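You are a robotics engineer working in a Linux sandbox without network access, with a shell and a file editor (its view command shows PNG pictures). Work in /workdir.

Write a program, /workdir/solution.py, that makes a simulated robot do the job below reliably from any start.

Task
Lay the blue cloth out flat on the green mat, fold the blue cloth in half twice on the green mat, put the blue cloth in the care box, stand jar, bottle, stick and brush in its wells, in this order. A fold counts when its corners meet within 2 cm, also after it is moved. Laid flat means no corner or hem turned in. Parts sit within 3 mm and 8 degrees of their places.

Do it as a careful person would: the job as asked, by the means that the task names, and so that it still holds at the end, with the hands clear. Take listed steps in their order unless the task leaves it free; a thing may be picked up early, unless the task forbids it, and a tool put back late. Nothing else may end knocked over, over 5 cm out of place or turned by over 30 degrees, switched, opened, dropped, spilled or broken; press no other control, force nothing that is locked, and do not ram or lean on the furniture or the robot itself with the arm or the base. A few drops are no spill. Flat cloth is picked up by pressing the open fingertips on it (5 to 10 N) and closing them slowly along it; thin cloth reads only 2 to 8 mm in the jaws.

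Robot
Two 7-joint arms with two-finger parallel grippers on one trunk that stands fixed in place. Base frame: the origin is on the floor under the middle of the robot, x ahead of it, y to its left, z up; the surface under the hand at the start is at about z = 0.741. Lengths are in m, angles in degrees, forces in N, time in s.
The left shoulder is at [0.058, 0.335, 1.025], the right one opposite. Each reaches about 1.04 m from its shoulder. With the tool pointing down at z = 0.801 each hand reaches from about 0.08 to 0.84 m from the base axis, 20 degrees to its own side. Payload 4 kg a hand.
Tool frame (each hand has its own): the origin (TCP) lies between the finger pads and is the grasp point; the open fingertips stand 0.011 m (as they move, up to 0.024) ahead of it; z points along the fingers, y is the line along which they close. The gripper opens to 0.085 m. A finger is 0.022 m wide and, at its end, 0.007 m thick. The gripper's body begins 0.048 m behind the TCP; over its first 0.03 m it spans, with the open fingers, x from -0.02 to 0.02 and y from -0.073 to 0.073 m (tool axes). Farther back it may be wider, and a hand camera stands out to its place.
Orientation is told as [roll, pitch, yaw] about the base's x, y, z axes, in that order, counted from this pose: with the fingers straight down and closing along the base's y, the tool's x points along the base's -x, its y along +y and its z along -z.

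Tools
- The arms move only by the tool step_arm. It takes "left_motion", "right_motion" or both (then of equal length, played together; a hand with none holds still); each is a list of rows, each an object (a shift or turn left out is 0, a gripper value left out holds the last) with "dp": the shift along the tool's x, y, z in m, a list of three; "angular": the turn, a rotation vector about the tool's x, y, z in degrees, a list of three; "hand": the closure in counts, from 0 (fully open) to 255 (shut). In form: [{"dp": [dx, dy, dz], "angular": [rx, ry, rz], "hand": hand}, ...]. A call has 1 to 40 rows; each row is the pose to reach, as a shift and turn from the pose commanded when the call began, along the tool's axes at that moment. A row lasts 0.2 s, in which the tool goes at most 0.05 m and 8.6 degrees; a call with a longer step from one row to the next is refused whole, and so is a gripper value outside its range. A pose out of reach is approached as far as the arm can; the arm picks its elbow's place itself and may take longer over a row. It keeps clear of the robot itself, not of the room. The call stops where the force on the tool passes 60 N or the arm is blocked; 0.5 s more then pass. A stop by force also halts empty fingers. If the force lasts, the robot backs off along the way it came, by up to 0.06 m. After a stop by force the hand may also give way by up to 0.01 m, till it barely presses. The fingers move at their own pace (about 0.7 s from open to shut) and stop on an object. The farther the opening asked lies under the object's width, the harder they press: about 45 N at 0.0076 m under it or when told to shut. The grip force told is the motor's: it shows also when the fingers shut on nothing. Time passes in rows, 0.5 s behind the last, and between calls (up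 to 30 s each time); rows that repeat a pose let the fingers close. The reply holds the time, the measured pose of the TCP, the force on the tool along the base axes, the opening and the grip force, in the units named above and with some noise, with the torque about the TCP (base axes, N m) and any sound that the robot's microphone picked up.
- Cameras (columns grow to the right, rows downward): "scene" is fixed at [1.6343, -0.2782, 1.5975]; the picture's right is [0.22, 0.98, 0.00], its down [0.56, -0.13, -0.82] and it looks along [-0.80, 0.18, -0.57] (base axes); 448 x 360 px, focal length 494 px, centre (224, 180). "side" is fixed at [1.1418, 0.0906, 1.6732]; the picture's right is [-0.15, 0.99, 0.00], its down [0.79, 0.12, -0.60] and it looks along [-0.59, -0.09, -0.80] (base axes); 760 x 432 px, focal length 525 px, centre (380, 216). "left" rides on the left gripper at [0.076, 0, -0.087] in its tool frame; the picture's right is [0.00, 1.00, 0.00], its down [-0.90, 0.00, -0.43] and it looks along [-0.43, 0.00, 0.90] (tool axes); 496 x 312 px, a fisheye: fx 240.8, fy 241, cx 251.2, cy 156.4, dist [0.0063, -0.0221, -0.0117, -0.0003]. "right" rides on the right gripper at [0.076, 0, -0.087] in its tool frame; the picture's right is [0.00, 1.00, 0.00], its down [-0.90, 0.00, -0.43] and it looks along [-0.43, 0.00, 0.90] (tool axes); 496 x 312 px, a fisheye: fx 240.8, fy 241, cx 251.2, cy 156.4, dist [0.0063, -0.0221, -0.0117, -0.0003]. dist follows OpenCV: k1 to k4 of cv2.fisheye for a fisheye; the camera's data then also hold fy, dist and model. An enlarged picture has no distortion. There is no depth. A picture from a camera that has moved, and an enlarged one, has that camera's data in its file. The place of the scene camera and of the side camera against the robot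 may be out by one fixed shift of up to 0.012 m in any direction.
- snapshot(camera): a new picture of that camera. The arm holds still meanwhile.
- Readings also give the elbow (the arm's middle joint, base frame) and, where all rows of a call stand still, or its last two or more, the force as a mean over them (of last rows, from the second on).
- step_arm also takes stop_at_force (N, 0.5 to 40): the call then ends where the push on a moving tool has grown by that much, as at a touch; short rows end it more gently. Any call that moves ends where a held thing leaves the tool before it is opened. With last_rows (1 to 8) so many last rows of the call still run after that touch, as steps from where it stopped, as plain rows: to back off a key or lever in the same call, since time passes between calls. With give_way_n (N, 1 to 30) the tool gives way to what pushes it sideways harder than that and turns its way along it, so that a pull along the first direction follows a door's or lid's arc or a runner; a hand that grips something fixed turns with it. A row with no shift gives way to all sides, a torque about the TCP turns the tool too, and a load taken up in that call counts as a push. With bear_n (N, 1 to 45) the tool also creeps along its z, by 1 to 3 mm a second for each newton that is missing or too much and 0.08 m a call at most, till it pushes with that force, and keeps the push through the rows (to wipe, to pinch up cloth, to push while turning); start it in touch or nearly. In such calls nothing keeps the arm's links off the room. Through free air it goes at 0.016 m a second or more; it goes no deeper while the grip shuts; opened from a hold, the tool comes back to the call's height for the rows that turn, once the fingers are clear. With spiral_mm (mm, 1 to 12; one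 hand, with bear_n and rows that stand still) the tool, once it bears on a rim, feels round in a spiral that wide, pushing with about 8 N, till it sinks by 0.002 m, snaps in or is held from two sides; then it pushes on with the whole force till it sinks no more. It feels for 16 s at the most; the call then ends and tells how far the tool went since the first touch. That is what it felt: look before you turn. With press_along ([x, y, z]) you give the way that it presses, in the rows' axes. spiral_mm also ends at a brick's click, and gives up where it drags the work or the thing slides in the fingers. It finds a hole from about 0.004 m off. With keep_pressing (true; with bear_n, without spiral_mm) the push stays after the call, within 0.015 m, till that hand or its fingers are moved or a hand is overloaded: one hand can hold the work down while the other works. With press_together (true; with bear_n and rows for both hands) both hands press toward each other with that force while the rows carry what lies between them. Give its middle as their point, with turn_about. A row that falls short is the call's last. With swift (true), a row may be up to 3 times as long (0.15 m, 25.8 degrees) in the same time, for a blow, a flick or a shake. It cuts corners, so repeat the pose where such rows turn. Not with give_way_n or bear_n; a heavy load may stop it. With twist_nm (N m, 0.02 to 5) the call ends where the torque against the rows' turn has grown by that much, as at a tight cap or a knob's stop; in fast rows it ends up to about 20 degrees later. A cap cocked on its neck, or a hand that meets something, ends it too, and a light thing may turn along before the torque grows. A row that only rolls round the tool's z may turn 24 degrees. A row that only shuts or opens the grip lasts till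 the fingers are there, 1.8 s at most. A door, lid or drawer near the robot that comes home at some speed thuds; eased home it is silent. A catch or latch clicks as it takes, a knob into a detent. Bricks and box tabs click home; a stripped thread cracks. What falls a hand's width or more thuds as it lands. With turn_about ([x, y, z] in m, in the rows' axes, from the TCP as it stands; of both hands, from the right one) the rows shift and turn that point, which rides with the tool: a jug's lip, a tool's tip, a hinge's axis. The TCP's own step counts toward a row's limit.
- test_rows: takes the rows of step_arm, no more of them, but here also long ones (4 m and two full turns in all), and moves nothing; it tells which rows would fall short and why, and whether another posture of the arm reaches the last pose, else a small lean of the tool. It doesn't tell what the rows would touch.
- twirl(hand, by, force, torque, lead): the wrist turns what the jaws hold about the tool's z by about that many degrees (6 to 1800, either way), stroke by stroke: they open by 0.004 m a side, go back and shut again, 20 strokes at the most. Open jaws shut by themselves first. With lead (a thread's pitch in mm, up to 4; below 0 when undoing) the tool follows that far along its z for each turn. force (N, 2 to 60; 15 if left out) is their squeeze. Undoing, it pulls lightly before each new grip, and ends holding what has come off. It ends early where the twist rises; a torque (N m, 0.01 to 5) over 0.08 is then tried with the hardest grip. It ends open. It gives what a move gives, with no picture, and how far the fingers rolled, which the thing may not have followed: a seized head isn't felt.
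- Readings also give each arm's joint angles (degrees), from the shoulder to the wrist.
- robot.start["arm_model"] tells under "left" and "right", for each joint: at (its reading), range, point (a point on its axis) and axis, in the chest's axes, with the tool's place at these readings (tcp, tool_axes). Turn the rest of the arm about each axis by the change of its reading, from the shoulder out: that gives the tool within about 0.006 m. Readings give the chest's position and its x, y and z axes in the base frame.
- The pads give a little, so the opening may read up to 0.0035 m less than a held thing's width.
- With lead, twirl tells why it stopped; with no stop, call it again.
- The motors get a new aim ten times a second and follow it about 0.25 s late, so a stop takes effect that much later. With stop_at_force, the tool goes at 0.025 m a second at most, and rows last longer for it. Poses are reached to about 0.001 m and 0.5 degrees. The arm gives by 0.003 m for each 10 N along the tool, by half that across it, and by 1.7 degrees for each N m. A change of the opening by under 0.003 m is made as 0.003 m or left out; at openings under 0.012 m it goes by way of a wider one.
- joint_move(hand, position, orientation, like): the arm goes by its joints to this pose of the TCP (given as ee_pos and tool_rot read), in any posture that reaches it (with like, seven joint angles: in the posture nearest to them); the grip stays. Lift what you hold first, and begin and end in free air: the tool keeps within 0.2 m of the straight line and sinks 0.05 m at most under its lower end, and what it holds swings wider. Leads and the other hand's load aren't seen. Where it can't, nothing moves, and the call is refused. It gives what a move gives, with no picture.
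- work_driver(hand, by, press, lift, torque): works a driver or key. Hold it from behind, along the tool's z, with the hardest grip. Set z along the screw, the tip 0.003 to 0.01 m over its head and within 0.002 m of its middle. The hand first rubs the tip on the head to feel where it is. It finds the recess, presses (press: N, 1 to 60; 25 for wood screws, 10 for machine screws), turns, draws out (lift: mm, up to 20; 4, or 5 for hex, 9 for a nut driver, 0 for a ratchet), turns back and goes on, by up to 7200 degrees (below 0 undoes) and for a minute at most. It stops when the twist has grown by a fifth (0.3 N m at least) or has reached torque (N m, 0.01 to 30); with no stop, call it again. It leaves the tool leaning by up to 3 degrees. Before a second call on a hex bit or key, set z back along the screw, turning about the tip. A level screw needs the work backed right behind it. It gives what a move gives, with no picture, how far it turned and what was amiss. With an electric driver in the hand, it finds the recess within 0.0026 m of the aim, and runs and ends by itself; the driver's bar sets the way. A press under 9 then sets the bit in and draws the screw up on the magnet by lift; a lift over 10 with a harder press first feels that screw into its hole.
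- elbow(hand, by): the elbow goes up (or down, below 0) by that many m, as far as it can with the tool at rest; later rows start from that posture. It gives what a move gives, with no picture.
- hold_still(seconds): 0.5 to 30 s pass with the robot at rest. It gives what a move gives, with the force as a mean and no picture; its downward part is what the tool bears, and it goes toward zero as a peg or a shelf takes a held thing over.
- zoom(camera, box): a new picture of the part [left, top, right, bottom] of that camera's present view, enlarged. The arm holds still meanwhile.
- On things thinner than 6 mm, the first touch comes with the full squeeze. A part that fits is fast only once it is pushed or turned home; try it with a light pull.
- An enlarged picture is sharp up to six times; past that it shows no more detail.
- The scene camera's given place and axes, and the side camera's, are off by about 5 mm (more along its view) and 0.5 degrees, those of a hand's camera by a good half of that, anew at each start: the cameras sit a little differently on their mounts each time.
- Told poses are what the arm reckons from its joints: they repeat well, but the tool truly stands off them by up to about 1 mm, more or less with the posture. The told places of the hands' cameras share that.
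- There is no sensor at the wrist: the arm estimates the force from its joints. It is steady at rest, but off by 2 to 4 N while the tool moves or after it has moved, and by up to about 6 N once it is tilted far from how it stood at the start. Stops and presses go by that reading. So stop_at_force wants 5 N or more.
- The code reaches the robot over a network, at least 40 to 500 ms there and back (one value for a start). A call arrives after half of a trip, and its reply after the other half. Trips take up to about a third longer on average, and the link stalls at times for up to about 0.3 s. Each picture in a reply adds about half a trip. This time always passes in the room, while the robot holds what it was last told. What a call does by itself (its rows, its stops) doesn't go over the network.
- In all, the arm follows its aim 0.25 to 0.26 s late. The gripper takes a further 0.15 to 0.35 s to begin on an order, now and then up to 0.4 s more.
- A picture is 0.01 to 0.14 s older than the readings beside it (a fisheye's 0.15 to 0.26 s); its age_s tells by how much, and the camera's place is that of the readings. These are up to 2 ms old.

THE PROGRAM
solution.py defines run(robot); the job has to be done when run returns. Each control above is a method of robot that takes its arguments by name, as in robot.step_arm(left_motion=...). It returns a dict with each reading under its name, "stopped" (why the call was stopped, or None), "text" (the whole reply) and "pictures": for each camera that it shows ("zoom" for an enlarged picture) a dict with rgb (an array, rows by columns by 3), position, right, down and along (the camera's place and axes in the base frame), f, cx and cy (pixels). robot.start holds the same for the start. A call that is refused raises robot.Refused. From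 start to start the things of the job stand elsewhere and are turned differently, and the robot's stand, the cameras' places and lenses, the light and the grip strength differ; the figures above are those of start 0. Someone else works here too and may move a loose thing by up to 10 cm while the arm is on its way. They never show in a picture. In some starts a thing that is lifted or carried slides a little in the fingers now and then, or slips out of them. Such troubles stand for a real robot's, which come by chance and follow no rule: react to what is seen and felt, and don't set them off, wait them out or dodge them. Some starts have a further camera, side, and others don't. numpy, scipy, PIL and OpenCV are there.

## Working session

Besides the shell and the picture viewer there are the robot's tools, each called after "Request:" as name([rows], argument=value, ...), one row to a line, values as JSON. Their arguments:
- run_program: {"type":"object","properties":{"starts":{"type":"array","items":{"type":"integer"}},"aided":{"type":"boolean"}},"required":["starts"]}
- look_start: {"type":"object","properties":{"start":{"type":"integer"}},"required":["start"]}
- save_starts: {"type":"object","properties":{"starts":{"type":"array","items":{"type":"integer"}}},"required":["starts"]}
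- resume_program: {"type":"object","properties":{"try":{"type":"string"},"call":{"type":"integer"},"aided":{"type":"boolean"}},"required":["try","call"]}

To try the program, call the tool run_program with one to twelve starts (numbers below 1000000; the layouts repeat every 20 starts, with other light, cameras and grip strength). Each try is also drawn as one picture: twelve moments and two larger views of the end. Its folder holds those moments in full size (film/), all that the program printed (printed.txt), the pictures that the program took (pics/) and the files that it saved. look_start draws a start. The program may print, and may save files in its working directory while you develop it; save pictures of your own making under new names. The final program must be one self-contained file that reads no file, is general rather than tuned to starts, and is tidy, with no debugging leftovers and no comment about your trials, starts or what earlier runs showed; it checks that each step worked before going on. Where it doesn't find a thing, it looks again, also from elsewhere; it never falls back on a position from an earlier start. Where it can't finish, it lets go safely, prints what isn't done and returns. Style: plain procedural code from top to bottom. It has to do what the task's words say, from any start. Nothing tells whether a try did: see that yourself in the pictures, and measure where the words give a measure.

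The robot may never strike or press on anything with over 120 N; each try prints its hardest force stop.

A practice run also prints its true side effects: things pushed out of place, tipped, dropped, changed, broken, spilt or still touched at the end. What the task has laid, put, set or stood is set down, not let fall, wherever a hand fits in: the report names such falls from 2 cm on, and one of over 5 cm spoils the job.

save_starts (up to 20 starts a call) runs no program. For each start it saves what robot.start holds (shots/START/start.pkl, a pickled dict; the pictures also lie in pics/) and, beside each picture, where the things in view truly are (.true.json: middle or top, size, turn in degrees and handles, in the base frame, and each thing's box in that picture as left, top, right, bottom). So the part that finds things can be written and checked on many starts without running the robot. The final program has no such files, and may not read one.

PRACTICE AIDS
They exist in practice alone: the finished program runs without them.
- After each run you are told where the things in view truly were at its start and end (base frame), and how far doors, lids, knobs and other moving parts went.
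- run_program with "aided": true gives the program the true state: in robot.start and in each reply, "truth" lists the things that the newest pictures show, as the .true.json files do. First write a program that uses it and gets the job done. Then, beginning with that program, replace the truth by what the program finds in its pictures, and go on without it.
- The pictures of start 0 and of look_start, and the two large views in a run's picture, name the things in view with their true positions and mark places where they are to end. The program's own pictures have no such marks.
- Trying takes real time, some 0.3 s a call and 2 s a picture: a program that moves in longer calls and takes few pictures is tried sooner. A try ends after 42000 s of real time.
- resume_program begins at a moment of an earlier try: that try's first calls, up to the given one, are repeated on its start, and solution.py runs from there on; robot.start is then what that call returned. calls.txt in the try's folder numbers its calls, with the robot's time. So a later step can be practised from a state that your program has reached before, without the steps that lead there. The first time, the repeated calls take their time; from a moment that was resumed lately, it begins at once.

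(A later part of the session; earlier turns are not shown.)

Request:
run_program(starts=[0], aided=true)

```text
start 0: the program ran to its end; ended at 10 s after 12 calls; force stops 0; side effects: none; picture: runs/002_start0/film.png
truly, at the start (base frame, m): blue cloth middle [0.78, 0.292, 0.759], its own corners [[0.661, 0.288, 0.741], [0.763, 0.268, 0.741], [0.91, 0.366, 0.741], [0.758, 0.218, 0.741]], 27% lying open; green mat top [0.61, 0.0, 0.741], turned -90.0 degrees; care box top [0.615, -0.345, 0.746], turned -90.0 degrees; polish jar middle [0.505, 0.228, 0.764], turned 25.0 degrees; dip bottle middle [0.521, 0.35, 0.777], turned 100.0 degrees; rouge stick middle [0.405, 0.465, 0.769], turned -119.0 degrees; dusting brush middle [0.518, 0.285, 0.777], turned -69.0 degrees; walnut care box middle [0.58, -0.345, 0.755], turned -90.0 degrees
truly, at the end (base frame, m): blue cloth middle [0.78, 0.292, 0.759], its own corners [[0.661, 0.288, 0.741], [0.763, 0.268, 0.741], [0.91, 0.366, 0.741], [0.758, 0.218, 0.741]], 27% lying open; green mat top [0.61, 0.0, 0.741], turned -90.0 degrees; care box top [0.615, -0.345, 0.746], turned -90.0 degrees; polish jar middle [0.505, 0.228, 0.764], turned 25.0 degrees; dip bottle middle [0.521, 0.35, 0.777], turned 100.0 degrees; rouge stick middle [0.405, 0.465, 0.769], turned -119.0 degrees; dusting brush middle [0.518, 0.285, 0.777], turned -69.0 degrees; walnut care box middle [0.58, -0.345, 0.755], turned -90.0 degrees
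0.7922,  0.1183, -0.5987]), 'along': array([-0.5921, -0.0884, -0.801 ]), 'f': 2266.6, 'cx': -311.2, 'cy': 112.3, 'age_s': 0.041, 'rgb': (432, 760, 3)}
{'stopped': None, 'text': 'left hand would fall short: row 1 (row 1: joint 7 at its end (1 is at the shoulder); short by 0.16 m and 0.0 degrees; no clear posture reaches the last pose from here)', 'left hand would fall short': 'row 1 (row 1: joint 7 at its end (1 is at the shoulder); short by 0.16 m and 0.0 degrees; no clear posture reaches the last pose from here)', 'truth': [{'name': 'blue cloth', 'centre': [0.78, 0.292, 0.759], 'corners': [[0.925, 0.266, 0.754], [0.91, 0.366, 0.741], [0.654, 0.3, 0.767], [0.661, 0.288, 0.741]], 'top_z': 0.802, 'own_corners': [[0.661, 0.288, 0.741], [0.763, 0.268, 0.741], [0.91, 0.366, 0.741], [0.758, 0.218, 0.741]], 'lies_open': 0.27}, {'name': 'green mat', 'top': [0.61, 0.0, 0.741], 'size': [0.42, 0.42], 'yaw': -90.0}, {'name': 'care box', 'top': [0.615, -0.345, 0.746], 'size': [0.2, 0.201], 'yaw': -90.0}, {'name': 'polish jar', 'centre': [0.505, 0.228, 0.764], 'size': [0.044, 0.044, 0.046], 'yaw': 25.0, 'tilt': 2, 'foot_top_z': [0.74, 0.787]}, {'name': 'dip bottle', 'centre': [0.521, 0.35, 0.777], 'size': [0.03, 0.03, 0.074], 'yaw': 100.0, 'tilt': 0, 'foot_top_z': [0.74, 0.814]}, {'name': 'rouge stick', 'centre': [0.405, 0.465, 0.769], 'size': [0.025, 0.025, 0.058], 'yaw': -119.0, 'tilt': 0, 'foot_top_z': [0.74, 0.798]}, {'name': 'dusting brush', 'centre': [0.518, 0.285, 0.777], 'size': [0.02, 0.02, 0.074], 'yaw': -69.0, 'tilt': 0, 'foot_top_z': [0.74, 0.814]}, {'name': 'walnut care box', 'centre': [0.58, -0.345, 0.755], 'size': [0.214, 0.286, 0.03], 'yaw': -90.0, 'tilt': 0, 'foot_top_z': [0.74, 0.77]}], 'pictures': {}}
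time: 9.8
left_ee_pos: [0.5005, 0.33, 0.9999]
left_tool_rot: [0.2, 9.8, 0.1]
left_contact_force: [0.8, -0.7, 0.5]
left_mean force: [0.68, -0.8, 0.44]
left_torque: [0.1, -0.01, 0.06]
left_grip_width: 0.0852
left_grip_force: 0.1
left_joint angles: [-16.8, 30.1, -27.6, 79.4, 12.2, 83.6, 168.7]
left_elbow: [0.2581, 0.3962, 1.39]
right_ee_pos: [0.4999, -0.3453, 0.9502]
right_tool_rot: [-0.2, 10.0, 0.2]
right_contact_force: [-0.5, -0.3, -0.3]
right_mean force: [-0.41, -0.25, -0.32]
right_torque: [0.21, 0.08, 0.02]
right_grip_width: 0.0852
right_grip_force: 0.0
right_joint angles: [-14.3, 31.6, -20.2, 84.9, 10.3, 75.4, 172.7]
right_elbow: [0.2699, -0.39, 1.3838]
chest position: [0.0, -0.0, 1.0248]
chest axes: [[1.0, 0.0, 0.0], [0.0, 1.0, 0.0], [0.0, 0.0, 1.0]]
```

```bash
cd /workdir; ls -R runs/002_start0; cat runs/002_start0/calls.txt; cut -c1-600 runs/002_start0/printed.txt | head -90
```

```text
runs/002_start0:
calls.txt
film
film.png
pics
printed.txt
solution.py

runs/002_start0/film:
00_0s.png
01_0s.png
02_0s.png
03_5s.png
04_5s.png
05_5s.png
06_5s.png
07_5s.png
08_5s.png
09_10s.png
10_10s.png
11_10s.png

runs/002_start0/pics:
000_left.json
000_left.png
000_right.json
000_right.png
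000_scene.json
000_scene.png
000_side.json
000_side.png
002_zoom.json
002_zoom.png
003_left.json
003_left.png
006_zoom.json
006_zoom.png
008_zoom.json
008_zoom.png
009_zoom.json
009_zoom.png
010_zoom.json
010_zoom.png
011_zoom.json
011_zoom.png
1 2.6 s step_arm
2 2.7 s zoom
3 2.9 s snapshot
4 5.1 s step_arm
5 5.2 s zoom
6 7.5 s step_arm
7 7.6 s zoom
8 7.7 s zoom
9 7.9 s zoom
10 8.0 s zoom
11 8.2 s test_rows
12 9.8 s hold_still
dict_keys(['stopped', 'text', 'time', 'left_ee_pos', 'left_tool_rot', 'left_contact_force', 'left_torque', 'left_grip_width', 'left_grip_force', 'left_joint angles', 'left_elbow', 'right_ee_pos', 'right_tool_rot', 'right_contact_force', 'right_torque', 'right_grip_width', 'right_grip_force', 'right_joint angles', 'right_elbow', 'chest position', 'chest axes', 'truth', 'pictures', 'arm_model'])
[{'name': 'blue cloth', 'centre': [0.78, 0.292, 0.759], 'corners': [[0.925, 0.266, 0.754], [0.91, 0.366, 0.741], [0.654, 0.3, 0.767], [0.661, 0.288, 0.741]], 'top_z': 0.802, 'own_corners': [[0.661, 0.288, 0.741], [0.763, 0.268, 0.741], [0.91, 0.366, 0.741], [0.758, 0.218, 0.741]], 'lies_open': 0.27}, {'name': 'green mat', 'top': [0.61, 0.0, 0.741], 'size': [0.42, 0.42], 'yaw': -90.0}, {'name': 'care box', 'top': [0.615, -0.345, 0.746], 'size': [0.2, 0.201], 'yaw': -90.0}, {'name': 'polish jar', 'centre': [0.505, 0.228, 0.764], 'size': [0.044, 0.044, 0.046], 'yaw': 25.0, 'tilt': 2, 'foot_top_z'
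5.899674892425537 time: 2.6
left_ee_pos: [0.6854, 0.289, 1.0017]
left_tool_rot: [-0.1, 9.3, 0.0]
left_contact_force: [-0.1, 0.0, 0.9]
left_torque: [-0.08, -0.01, 0.02]
left_grip_width: 0.0852
left_grip_force: 0.0
left_joint angles: [2.4, 64.4, -14.5, 7.8, 12.8, 117.4, 175.1]
left_elbow: [0.439, 0.32, 1.2081]
left hand out of reach, approached as far as the arm can: row 6 (row 6: joint 6, 7 at its end (1 is at the shoulder); short by 0.014 m and 1.0 degrees)
right_ee_pos: [0.4552, -0.0657, 1.0771]
right_tool_rot: [0.0, 0.0, 0.0]
right_contact_force: [0.3, -1.0, -0.2]
right_torque: [0.24, -0.02, 0.01]
right_grip_width: 0.0852
right_grip_force: 0.0
right_joint angles: [22.6, 23.9, -17.9, 71.7, 7.2, 85.5, 140.4]
right_elbow: [0.218, -0.2711, 1.4101]
left joints allow a turn about the tool's z of: [0.0, -350.0]
chest position: [0.0, -0.0, 1.0248]
chest axes: [[1.0, 0.0, 0.0], [0.0, 1.0, 0.0], [0.0, 0.0, 1.0]] [] dict_keys(['stopped', 'text', 'time', 'left_ee_pos', 'left_tool_rot', 'left_contact_force', 'left_torque', 'left_grip_width', 'left_grip_force', 'left_joint angles', 'left_elbow', 'left hand out of reach, approached as far as the arm can', 'right_ee_pos', 'right_tool_rot', 'right_contact_force', 'right_torque', 'right_grip_width', 'right_grip_force', 'right_joint angles', 'right_elbow', "left joints allow a turn about the tool's z of", 'chest position', 'chest axes', 'truth', 'pictures'])
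1.301612138748169 1.64 times; it has an f, cx and cy of its own {'position': array([0.6246, 0.2891, 1.1006]), 'right': array([-9.0e-04,  1.0e+00, -2.6e-03]), 'down': array([0.9603, 0.0015, 0.279 ]), 'along': array([ 0.279 , -0.0023, -0.9603]), 'f': 395.9, 'cx': 251.0, 'cy': 288.5, 'age_s': 0.201, 'rgb': (496, 496, 3)}
taken
{'position': array([ 1.6343, -0.2782,  1.5975]), 'right': array([0.2212, 0.9752, 0.    ]), 'down': array([ 0.5597, -0.127 , -0.8189]), 'along': array([-0.7986,  0.1812, -0.5739]), 'f': 2461.7, 'cx': -328.5, 'cy': 254.7, 'age_s': 0.051, 'rgb': (360, 448, 3)}
{'position': array([ 1.6343, -0.2782,  1.5975]), 'right': array([0.2212, 0.9752, 0.    ]), 'down': array([ 0.5597, -0.127 , -0.8189]), 'along': array([-0.7986,  0.1812, -0.5739]), 'f': 1618.5, 'cx': 597.1, 'cy': 32.7, 'age_s': 0.058, 'rgb': (360, 448, 3)}
{'position': array([1.1418, 0.0906, 1.6732]), 'right': array([-0.1477,  0.989 ,  0.    ]), 'down': array([ 0.7922,  0.1183, -0.5987]), 'along': array([-0.5921, -0.0884, -0.801 ]), 'f': 2266.6, 'cx': -311.2, 'cy': 112.3, 'age_s': 0.041, 'rgb': (432, 760, 3)}
{'stopped': None, 'text': 'left hand would fall short: row 1 (row 1: joint 7 at its end (1 is at the shoulder); short by 0.16 m and 0.0 degrees; no clear posture reaches the last pose from here)', 'left hand would fall short': 'row 1 (row 1: joint 7 at its end (1 is at the shoulder); short by 0.16 m and 0.0 degrees; no clear posture reaches the last pose from here)', 'truth': [{'name': 'blue cloth', 'centre': [0.78, 0.292, 0.759], 'corners': [[0.925, 0.266, 0.754], [0.91, 0.366, 0.741], [0.654, 0.3, 0.767], [0.661, 0.288, 0.741]], 'top_z': 0.802, 'own_corners': [[0.661, 0.288, 0.741], [0.763, 
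time: 9.8
left_ee_pos: [0.5005, 0.33, 0.9999]
left_tool_rot: [0.2, 9.8, 0.1]
left_contact_force: [0.8, -0.7, 0.5]
left_mean force: [0.68, -0.8, 0.44]
left_torque: [0.1, -0.01, 0.06]
left_grip_width: 0.0852
left_grip_force: 0.1
left_joint angles: [-16.8, 30.1, -27.6, 79.4, 12.2, 83.6, 168.7]
left_elbow: [0.2581, 0.3962, 1.39]
right_ee_pos: [0.4999, -0.3453, 0.9502]
right_tool_rot: [-0.2, 10.0, 0.2]
right_contact_force: [-0.5, -0.3, -0.3]
right_mean force: [-0.41, -0.25, -0.32]
right_torque: [0.21, 0.08, 0.02]
right_grip_width: 0.0852
right_grip_force: 0.0
right_joint angles: [-14.3, 31.6, -20.2, 84.9, 10.3, 75.4, 172.7]
right_elbow: [0.2699, -0.39, 1.3838]
chest position: [0.0, -0.0, 1.0248]
chest axes: [[1.0, 0.0, 0.0], [0.0, 1.0, 0.0], [0.0, 0.0, 1.0]]
```

View /workdir/runs/002_start0/film.png

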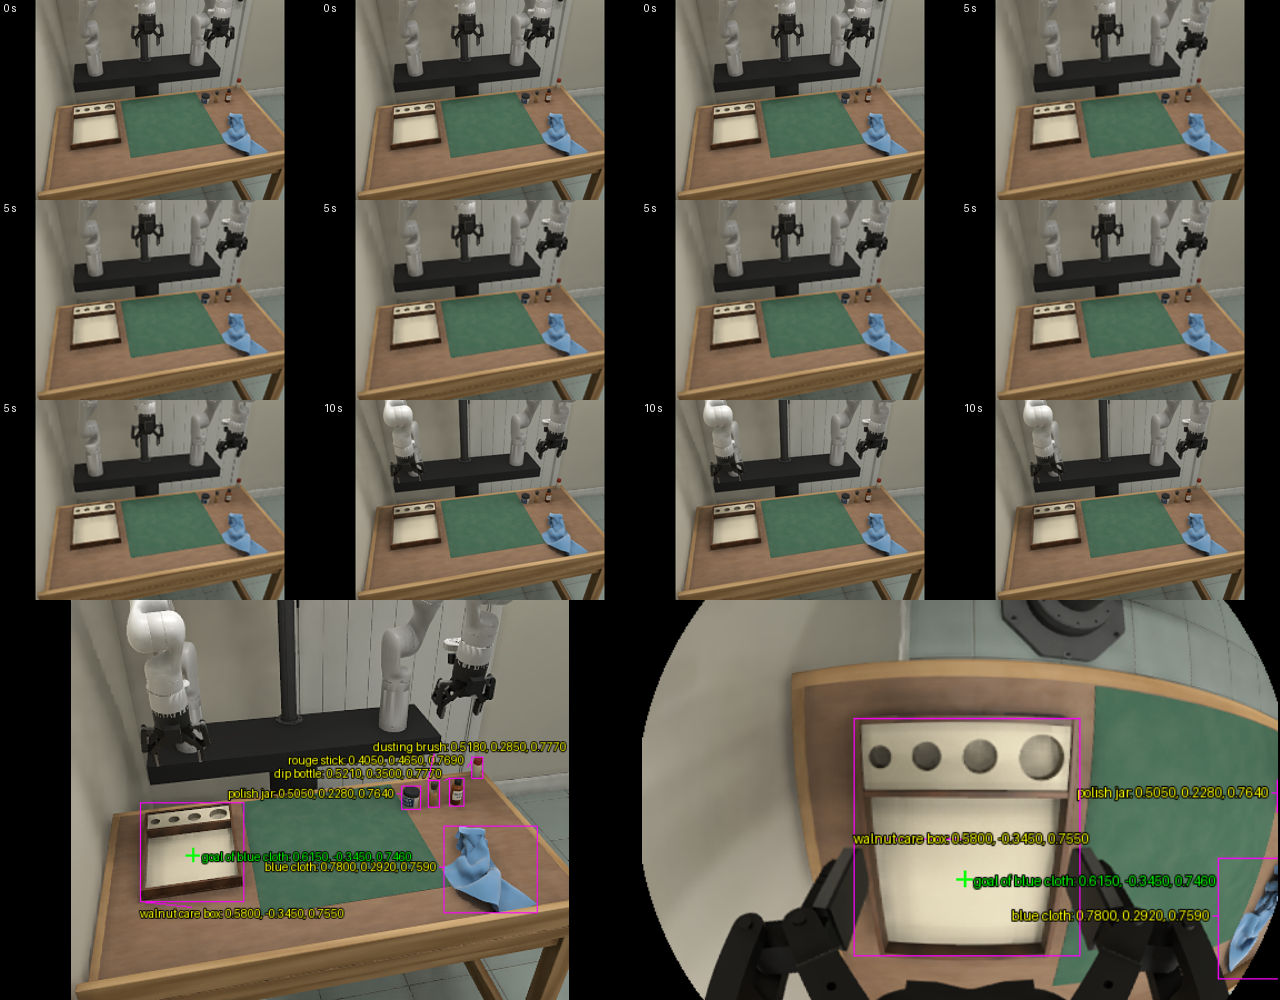

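```bash
cd /workdir; cat > tmp/tile.py <<'E'
import sys, cv2, numpy as np, os
def tile(files,out,cols=3,w=600):
    ims=[]
    for f in files:
        im=cv2.imread(f); s=w/im.shape[1]; im=cv2.resize(im,None,fx=s,fy=s,interpolation=cv2.INTER_CUBIC if s>1 else cv2.INTER_AREA)
        cv2.putText(im,'/'.join(f.split('/')[-3::2])[-40:] if '/pics/' in f or '/film/' in f else '/'.join(f.split('/')[-2:])[-40:],(3,14),0,0.45,(0,255,255),1); ims.append(im)
    h=max(i.shape[0] for i in ims)
    ims=[cv2.copyMakeBorder(i,0,h-i.shape[0],0,w-i.shape[1],cv2.BORDER_CONSTANT) for i in ims]
    while len(ims)%cols: ims.append(np.zeros_like(ims[0]))
    cv2.imwrite(out,np.vstack([np.hstack(ims[r:r+cols]) for r in range(0,len(ims),cols)]))
if __name__=='__main__':
    tile(sys.argv[4:],sys.argv[1],int(sys.argv[2]),int(sys.argv[3]))
E
python3 tmp/tile.py tmp/t.png 3 600 runs/002_start0/pics/*zoom.png; cat runs/002_start0/pics/00[268]_zoom.json
```

```text
{"position": [0.6246, 0.2891, 1.1006], "right": [-0.0009, 1.0, -0.0026], "down": [0.9603, 0.0015, 0.279], "along": [0.279, -0.0023, -0.9603], "f": 395.9, "cx": 251.0, "cy": 288.5, "age_s": 0.201}{"position": [0.4395, 0.3297, 1.099], "right": [-0.0027, 1.0, 0.0034], "down": [0.9618, 0.0017, 0.2738], "along": [0.2738, 0.004, -0.9618], "f": 395.9, "cx": 251.0, "cy": 330.3, "age_s": 0.184}{"position": [0.4402, -0.3456, 1.0475], "right": [-0.0037, 1.0, -0.0019], "down": [0.9636, 0.0041, 0.2672], "along": [0.2672, -0.0009, -0.9636], "f": 395.9, "cx": 251.0, "cy": 330.3, "age_s": 0.255}
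```

View /workdir/tmp/t.png

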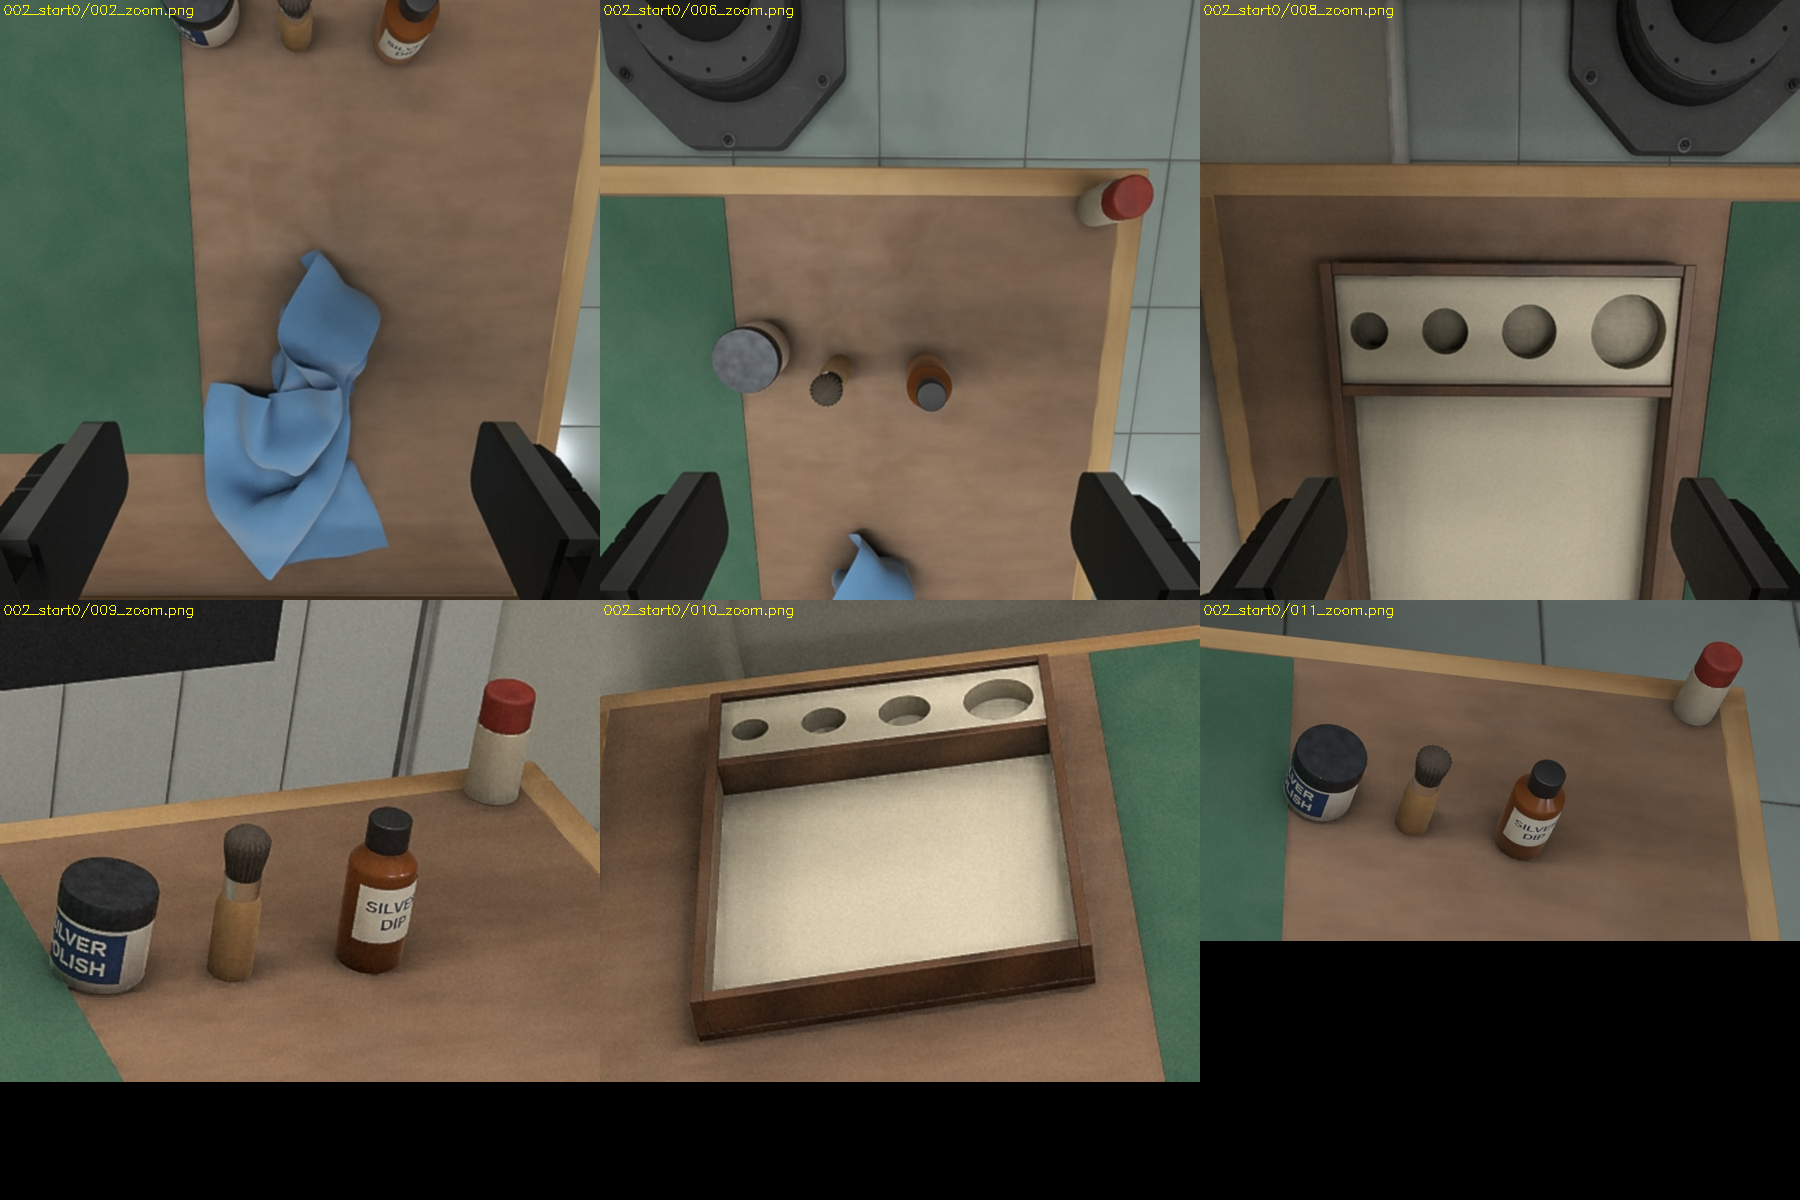

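```bash
cd /workdir; mkdir -p dev; cat > dev/lib.py <<'E'
import numpy as np, cv2, time
from scipy.spatial.transform import Rotation as Rot
R0=np.diag([-1.,1,-1])
TABLE=0.741
W={}
def axes(q):
    return Rot.from_rotvec([q[5],-q[4],0],degrees=True).as_matrix()@Rot.from_euler('z',q[3],degrees=True).as_matrix()@R0
def begin(robot):
    W['robot']=robot; W['now']=dict(robot.start); W['yaw']={}
    for h,s in (('left',1),('right',-1)):
        W['yaw'][h]=s*(160-W['now'][h+'_joint angles'][6])
def call(name,**kw):
    r=getattr(W['robot'],name)(**kw)
    if 'left_ee_pos' in r: W['now']=r
    if 'truth' in r: W['truth']=r['truth']
    return r
def tool(h):
    return np.array(W['now'][h+'_ee_pos'],float),Rot.from_euler('xyz',W['now'][h+'_tool_rot'],degrees=True).as_matrix()@R0
def pose(h):
    p,R=tool(h); z=R[:,2]
    a=np.degrees(np.arctan2(np.hypot(z[0],z[1]),-z[2])); l=z[:2]/max(np.hypot(z[0],z[1]),1e-9)*a
    M=Rot.from_rotvec([l[1],-l[0],0],degrees=True).as_matrix().T@R@R0
    yaw=np.degrees(np.arctan2(M[1,0],M[0,0])); yaw+=360*np.round((W['yaw'][h]-yaw)/360)
    return np.array([*p,yaw,*l])
def counts(w): return int(np.clip(round(255*(1-w/0.085)),0,255))
def rows_of(h,path,grips=None):
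    p,R=tool(h); out=[]
    for i,q in enumerate(path):
        row={'dp':[float(v) for v in R.T@(q[:3]-p)],'angular':[float(v) for v in Rot.from_matrix(R.T@axes(q)).as_rotvec(degrees=True)]}
        if grips is not None: row['hand']=int(grips[i])
        out.append(row)
    return out
def move(ways,speed=0.2,grip={},settle=0,**kw):
    """ways: hand -> list of poses (equal counts)"""
    ways={h:np.vstack([pose(h),np.atleast_2d(np.array(w,float))]) for h,w in ways.items()}
    cost=np.max([np.maximum(np.linalg.norm(np.diff(w[:,:3],axis=0),axis=1)/(speed*0.2),np.linalg.norm(np.diff(w[:,3:],axis=0),axis=1)/8.0) for w in ways.values()],axis=0)
    s=np.r_[0,np.cumsum(np.maximum(cost,1e-3))]
    n=int(np.ceil(s[-1]))+2
    v=np.minimum(1,np.minimum(np.arange(1,n+1),np.arange(n,0,-1))*0.5); t=np.cumsum(v)/v.sum()*s[-1]
    t=np.r_[t,[t[-1]]*settle]
    paths={h:np.array([np.interp(t,s,w[:,k]) for k in range(6)]).T for h,w in ways.items()}
    for i in range(0,len(t),40):
        args={h+'_motion':rows_of(h,p[i:i+40],None if h not in grip else [counts(grip[h])]*40) for h,p in paths.items()}
        r=call('step_arm',**args,**kw)
        for h,p in paths.items(): W['yaw'][h]=p[i:i+40][-1][3]
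        extra={k:v for k,v in r.items() if 'reach' in k or 'sound' in k}
        if r['stopped'] or extra:
            print('  move:',r['stopped'],extra); return r
    return r
def go(h,*qs,**kw):
    if 'grip' in kw: kw['grip']={h:kw['grip']}
    return move({h:list(qs)},**kw)
def still(hs,grips,**kw):
    return call('step_arm',**{h+'_motion':[{'hand':int(g)} for g in grips] for h in hs},**kw)
def info(h):
    n=W['now']; print('   t',n['time'],h,np.round(pose(h),4).tolist(),'F',n[h+'_contact_force'],'w',n[h+'_grip_width'],'gf',n[h+'_grip_force'])
def thing(name):
    return next((t for t in W['truth'] if t['name']==name),None)
def project(pic,P):
    d=np.asarray(P,float)-pic['position']; x,y,z=d@pic['right'],d@pic['down'],d@pic['along']
    if pic.get('model')=='fisheye':
        r=np.hypot(x,y)+1e-12; th=np.arctan2(r,z); k=pic['dist']; t2=th*th
        s=th*(1+t2*(k[0]+t2*(k[1]+t2*(k[2]+t2*k[3]))))/r
        s=np.where(th<1.2,s,1e3)
    else: s=1/np.maximum(z,1e-4)
    return np.stack([pic['cx']+pic['f']*x*s,pic['cy']+pic.get('fy',pic['f'])*y*s],-1)
def rays(pic,uv):
    uv=np.asarray(uv,float); x=(uv[...,0]-pic['cx'])/pic['f']; y=(uv[...,1]-pic['cy'])/pic.get('fy',pic['f'])
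    if pic.get('model')=='fisheye':
        r=np.hypot(x,y)+1e-12; th=r.copy(); k=pic['dist']
        for _ in range(8):
            t2=th*th; th=r/(1+t2*(k[0]+t2*(k[1]+t2*(k[2]+t2*k[3]))))
        x,y,z=x/r*np.sin(th),y/r*np.sin(th),np.cos(th)
    else: z=np.ones_like(x)
    d=x[...,None]*pic['right']+y[...,None]*pic['down']+z[...,None]*pic['along']
    return d/np.linalg.norm(d,axis=-1,keepdims=True)
def on_plane(pic,uv,z):
    d=rays(pic,uv); return pic['position']+d*((z-pic['position'][2])/d[...,2])[...,None]
def plan(pic,c,half,z=TABLE,res=0.001):
    g=np.arange(-half,half,res); X,Y=np.meshgrid(c[0]+g,c[1]+g,indexing='ij')
    uv=project(pic,np.stack([X,Y,np.full_like(X,z)],-1)).astype(np.float32)
    return cv2.remap(pic['rgb'],uv[...,0],uv[...,1],cv2.INTER_LINEAR)
def snap(cam): return call('snapshot',camera=cam)['pictures'][cam]
def zoom(cam,box): return call('zoom',camera=cam,box=[int(v) for v in box])['pictures']['zoom']
def zoom_at(cam,P,rad):
    pic=W['robot'].start['pictures'].get(cam) or W.setdefault('pic_'+cam,None) or snap(cam)
    W['pic_'+cam]=pic
    uv=project(pic,P); r=pic['f']*rad/np.linalg.norm(np.array(P)-pic['position']); H,Wd=pic['rgb'].shape[:2]
    return zoom(cam,[max(0,uv[0]-r),max(0,uv[1]-r),min(Wd,uv[0]+r),min(H,uv[1]+r)])
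def save(name,rgb): cv2.imwrite(name,rgb[:,:,::-1])
def cloth():
    c=thing('blue cloth'); print('   cloth',c and (c['own_corners'],c['lies_open'],c['top_z'])); return c
def press(hs,n=7):
    r=call('step_arm',**{h+'_motion':[{}]*4 for h in hs},bear_n=n)
    return r
E
cat > dev/e1.py <<'E'
def run(robot):
    begin(robot); L='left'
    go(L,[0.70,0.30,0.85,180,0,0],grip=0.06); info(L)
    go(L,[0.70,0.30,TABLE+0.028,180,0,0],speed=0.1); info(L)
    zoom_at('side',[0.72,0.3,0.77],0.15)
    still([L],np.linspace(counts(0.06),255,8)); info(L)
    go(L,[0.70,0.30,0.90,180,0,0],speed=0.1); info(L)
    zoom_at('scene',[0.72,0.3,0.82],0.15); cloth()
    go(L,[0.68,0.25,1.15,180,25,-10],[0.6,0.05,1.18,180,25,-10],speed=0.15,settle=3); info(L)
    zoom_at('scene',[0.6,0.05,1.0],0.25); cloth()
    snap('right'); snap('left')
    go(L,[0.72,-0.10,1.13,180,25,-25],speed=0.15)
    go(L,[0.45,0.15,0.80,180,0,0],speed=0.12); info(L)
    zoom_at('side',[0.6,0.0,0.75],0.25); cloth()
    go(L,[0.45,0.15,0.775,180,0,0],speed=0.12); info(L)
    still([L],[counts(0.06)]*2)
    go(L,[0.5,0.3,1.0,180,0,0])
    zoom_at('side',[0.6,0.0,0.75],0.25); cloth()
E
cat dev/lib.py dev/e1.py > solution.py
```

```text
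(no output)
```

Request:
run_program(starts=[0], aided=true)

```text
start 0: the program ran to its end; ended at 45 s after 17 calls; force stops 0; side effects: none; picture: runs/003_start0/film.png
truly, at the start (base frame, m): blue cloth middle [0.78, 0.292, 0.759], its own corners [[0.661, 0.288, 0.741], [0.763, 0.268, 0.741], [0.91, 0.366, 0.741], [0.758, 0.218, 0.741]], 27% lying open; green mat top [0.61, 0.0, 0.741], turned -90.0 degrees; care box top [0.615, -0.345, 0.746], turned -90.0 degrees; polish jar middle [0.505, 0.228, 0.764], turned 25.0 degrees; dip bottle middle [0.521, 0.35, 0.777], turned 100.0 degrees; rouge stick middle [0.405, 0.465, 0.769], turned -119.0 degrees; dusting brush middle [0.518, 0.285, 0.777], turned -69.0 degrees; walnut care box middle [0.58, -0.345, 0.755], turned -90.0 degrees
truly, at the end (base frame, m): blue cloth middle [0.522, 0.111, 0.758], its own corners [[0.401, 0.138, 0.751], [0.492, 0.083, 0.742], [0.653, 0.019, 0.742], [0.54, 0.034, 0.742]], 28% lying open; green mat top [0.61, 0.0, 0.741], turned -90.0 degrees; care box top [0.615, -0.345, 0.746], turned -90.0 degrees; polish jar middle [0.505, 0.228, 0.764], turned 25.0 degrees; dip bottle middle [0.521, 0.35, 0.777], turned 100.0 degrees; rouge stick middle [0.405, 0.465, 0.769], turned -119.0 degrees; dusting brush middle [0.518, 0.285, 0.777], turned -69.0 degrees; walnut care box middle [0.58, -0.345, 0.755], turned -90.0 degrees
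   t 5.6 left [0.7, 0.3, 0.8491, 180.0, -0.3, -0.0] F [-0.2, -0.3, -0.4] w 0.0604 gf 0.0
   t 7.7 left [0.7003, 0.3, 0.7694, 179.8999, 0.0998, -0.1002] F [0.7, -0.8, 2.5] w 0.0604 gf 0.2
   t 22.4 left [0.7012, 0.3016, 0.7749, 180.001, 0.6, 0.2] F [1.3, 0.7, 6.8] w 0.0029 gf 45.0
   t 24.8 left [0.6997, 0.2986, 0.8953, 180.0009, -0.5, -0.2] F [0.1, -0.7, -2.9] w 0.0029 gf 44.9
   cloth ([[0.649, 0.286, 0.856], [0.711, 0.27, 0.821], [0.854, 0.366, 0.741], [0.713, 0.263, 0.753]], 0.2, 0.927)
   t 29.8 left [0.5994, 0.0498, 1.179, 180.0866, 25.0584, -10.1639] F [2.3, -0.1, -1.1] w 0.0029 gf 44.7
   cloth ([[0.568, 0.031, 1.122], [0.625, 0.015, 1.121], [0.663, 0.073, 0.947], [0.628, -0.003, 1.055]], 0.11, 1.214)
   t 38.0 left [0.4496, 0.1507, 0.8002, 179.6999, 0.0995, -0.1005] F [1.8, -1.6, -1.2] w 0.0029 gf 45.2
   cloth ([[0.398, 0.139, 0.76], [0.47, 0.095, 0.742], [0.653, 0.019, 0.742], [0.54, 0.034, 0.742]], 0.27, 0.832)
   t 39.5 left [0.45, 0.1495, 0.7771, 180.1, 0.0002, -0.1] F [0.6, 0.5, 7.0] w 0.0029 gf 45.3
   cloth ([[0.401, 0.138, 0.751], [0.492, 0.083, 0.742], [0.653, 0.019, 0.742], [0.54, 0.034, 0.742]], 0.28, 0.801)
```

```bash
cd /workdir; cat runs/003_start0/calls.txt; python3 tmp/tile.py tmp/t.png 3 600 runs/003_start0/pics/00[1-9]*.png runs/003_start0/pics/01*.png
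```

```text
1 5.6 s step_arm
2 7.7 s step_arm
3 7.8 s zoom
4 22.4 s step_arm
5 24.8 s step_arm
6 24.9 s zoom
7 29.8 s step_arm
8 29.9 s zoom
9 30.0 s snapshot
10 30.1 s snapshot
11 32.8 s step_arm
12 38.0 s step_arm
13 38.1 s zoom
14 39.5 s step_arm
15 42.0 s step_arm
16 44.5 s step_arm
17 44.7 s zoom
```

View /workdir/tmp/t.png

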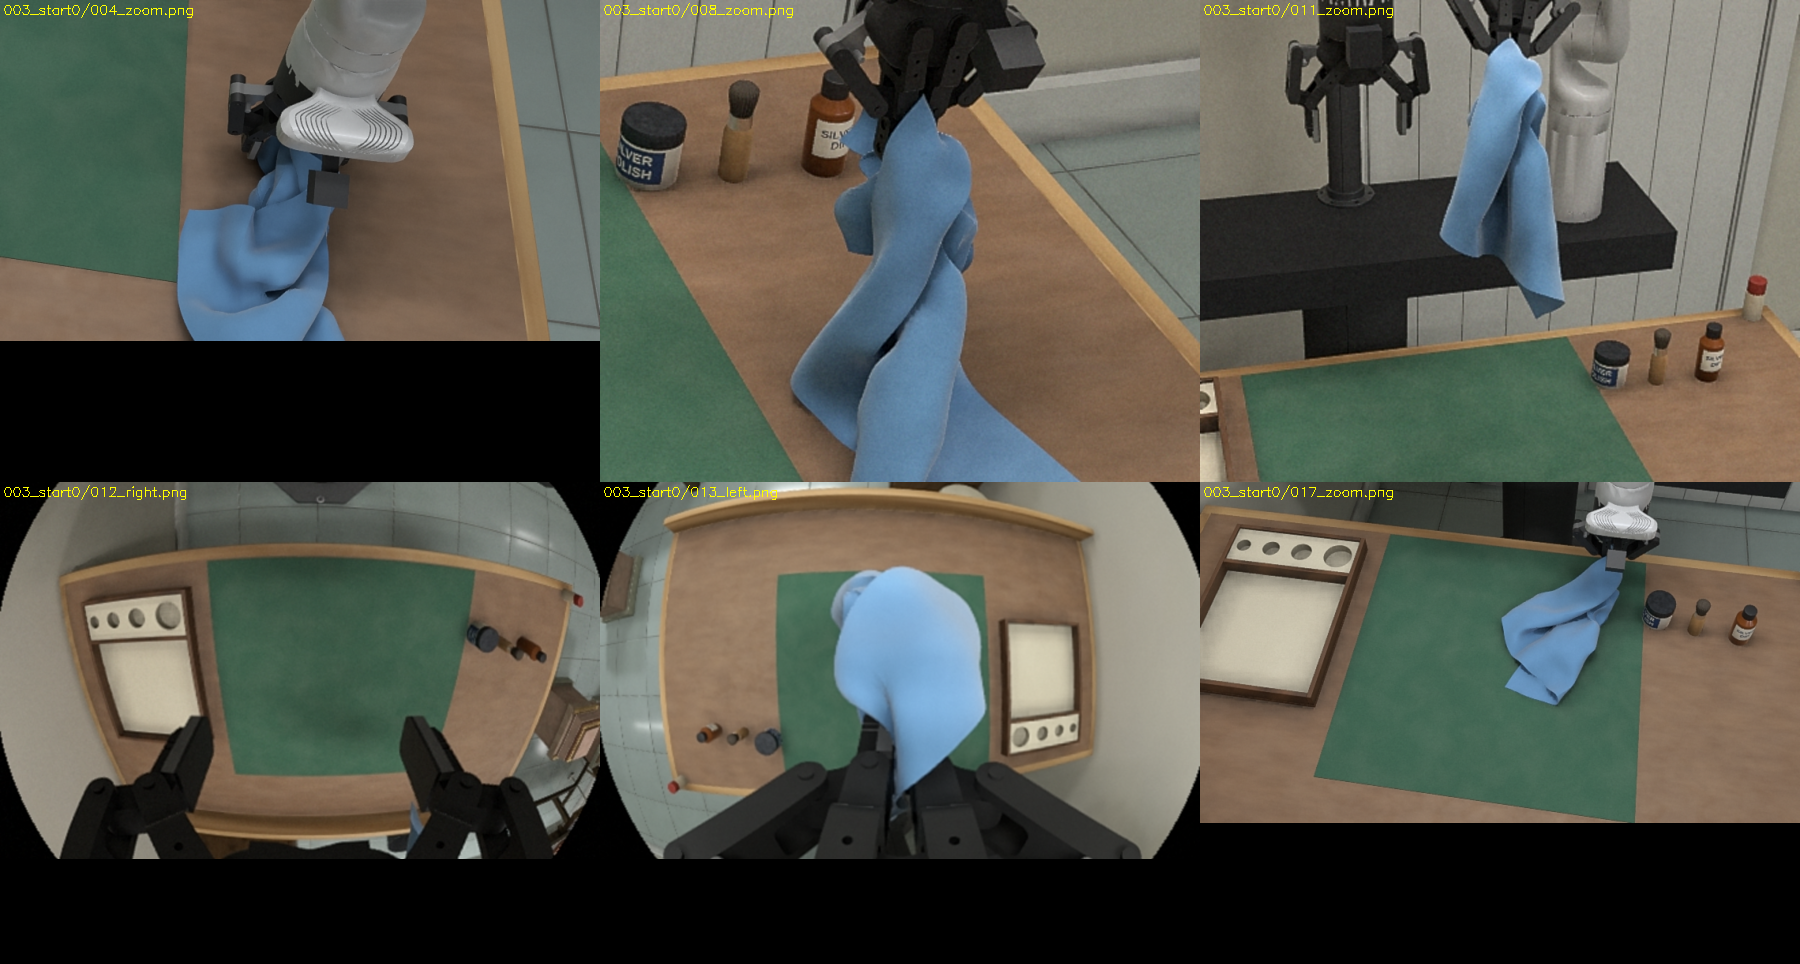

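```bash
cd /workdir; python3 - <<'E'
import pickle
k=[[round(v,3) for v in pickle.load(open(f'shots/{i}/start.pkl','rb'))['left_ee_pos']] for i in range(20)]
open('dev/lib.py','a').write(f'''
KEYS={k}
def which():
    return int(np.argmin(np.linalg.norm(np.array(KEYS)-W['robot'].start['left_ee_pos'],axis=1)))
SH={{'left':np.array([0.058,0.335,1.025]),'right':np.array([0.058,-0.335,1.025])}}
def reach(h,p,yaw,least=0,far=0.70):
    u=np.array(p[:2])-SH[h][:2]; u/=np.linalg.norm(u)
    for a in np.arange(least,80,2.0):
        q=np.array([*p,yaw,*(u*a)]); wr=q[:3]-0.3095*axes(q)[:,2]
        if np.linalg.norm(wr-SH[h])<far: break
    return q
def shut(hs,w0,n=6,**kw):
    g=np.linspace(counts(w0),255,n+1)[1:].tolist()+[255]*3
    return call('step_arm',**{{h+'_motion':[{{'hand':int(v),'dp':[0.0003*(i%2==0),0,0]}} for i,v in enumerate(g)] for h in hs}},**kw)
''')
E
cat > dev/e2.py <<'E'
def run(robot):
    t0=time.time()
    begin(robot); L='left'; k=which(); W['truth']=robot.start['truth']
    c=cloth(); mat=np.array(thing('green mat')['top']); C=np.array(c['own_corners'])
    d=C[2,:2]-np.array(c['centre'][:2]); d/=np.linalg.norm(d); ang=np.degrees(np.arctan2(d[1],d[0]))
    w0=[0.04,0.05,0.03][k%3]; inset=[0.03,0.035,0.025][k%3]
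    p=C[2,:2]-d*inset
    q=reach(L,[*p,TABLE+0.05],180+ang); print(k,q)
    up=q.copy(); up[2]+=0.08
    go(L,up,grip=w0,speed=0.24); info(L)
    zoom('left',[150,60,350,260])
    q[2]=TABLE+0.028
    go(L,q,speed=0.15); info(L)
    press([L]); info(L); print(time.time()-t0)
    shut([L],w0,bear_n=7); info(L); print(time.time()-t0)
    zoom('left',[190,150,310,270])
    go(L,reach(L,[p[0]-0.02,p[1]-0.05,0.95],180,30),reach(L,[mat[0]+0.1,mat[1]+0.1,1.22],180,45),speed=0.2,settle=3); info(L)
    zoom_at('scene',[mat[0]+0.1,mat[1]+0.1,1.02],0.25); cloth(); print(time.time()-t0)
    zoom('left',[150,60,350,260])
    go(L,reach(L,[mat[0]+0.05,mat[1]-0.1,1.15],180,45),speed=0.2)
    go(L,reach(L,[mat[0]-0.05,mat[1]+0.17,0.82],180,0),speed=0.2); info(L)
    zoom_at('side',[mat[0],mat[1],0.75],0.25); cloth(); print(time.time()-t0)
E
cat dev/lib.py dev/e2.py > solution.py
```

```text
(no output)
```

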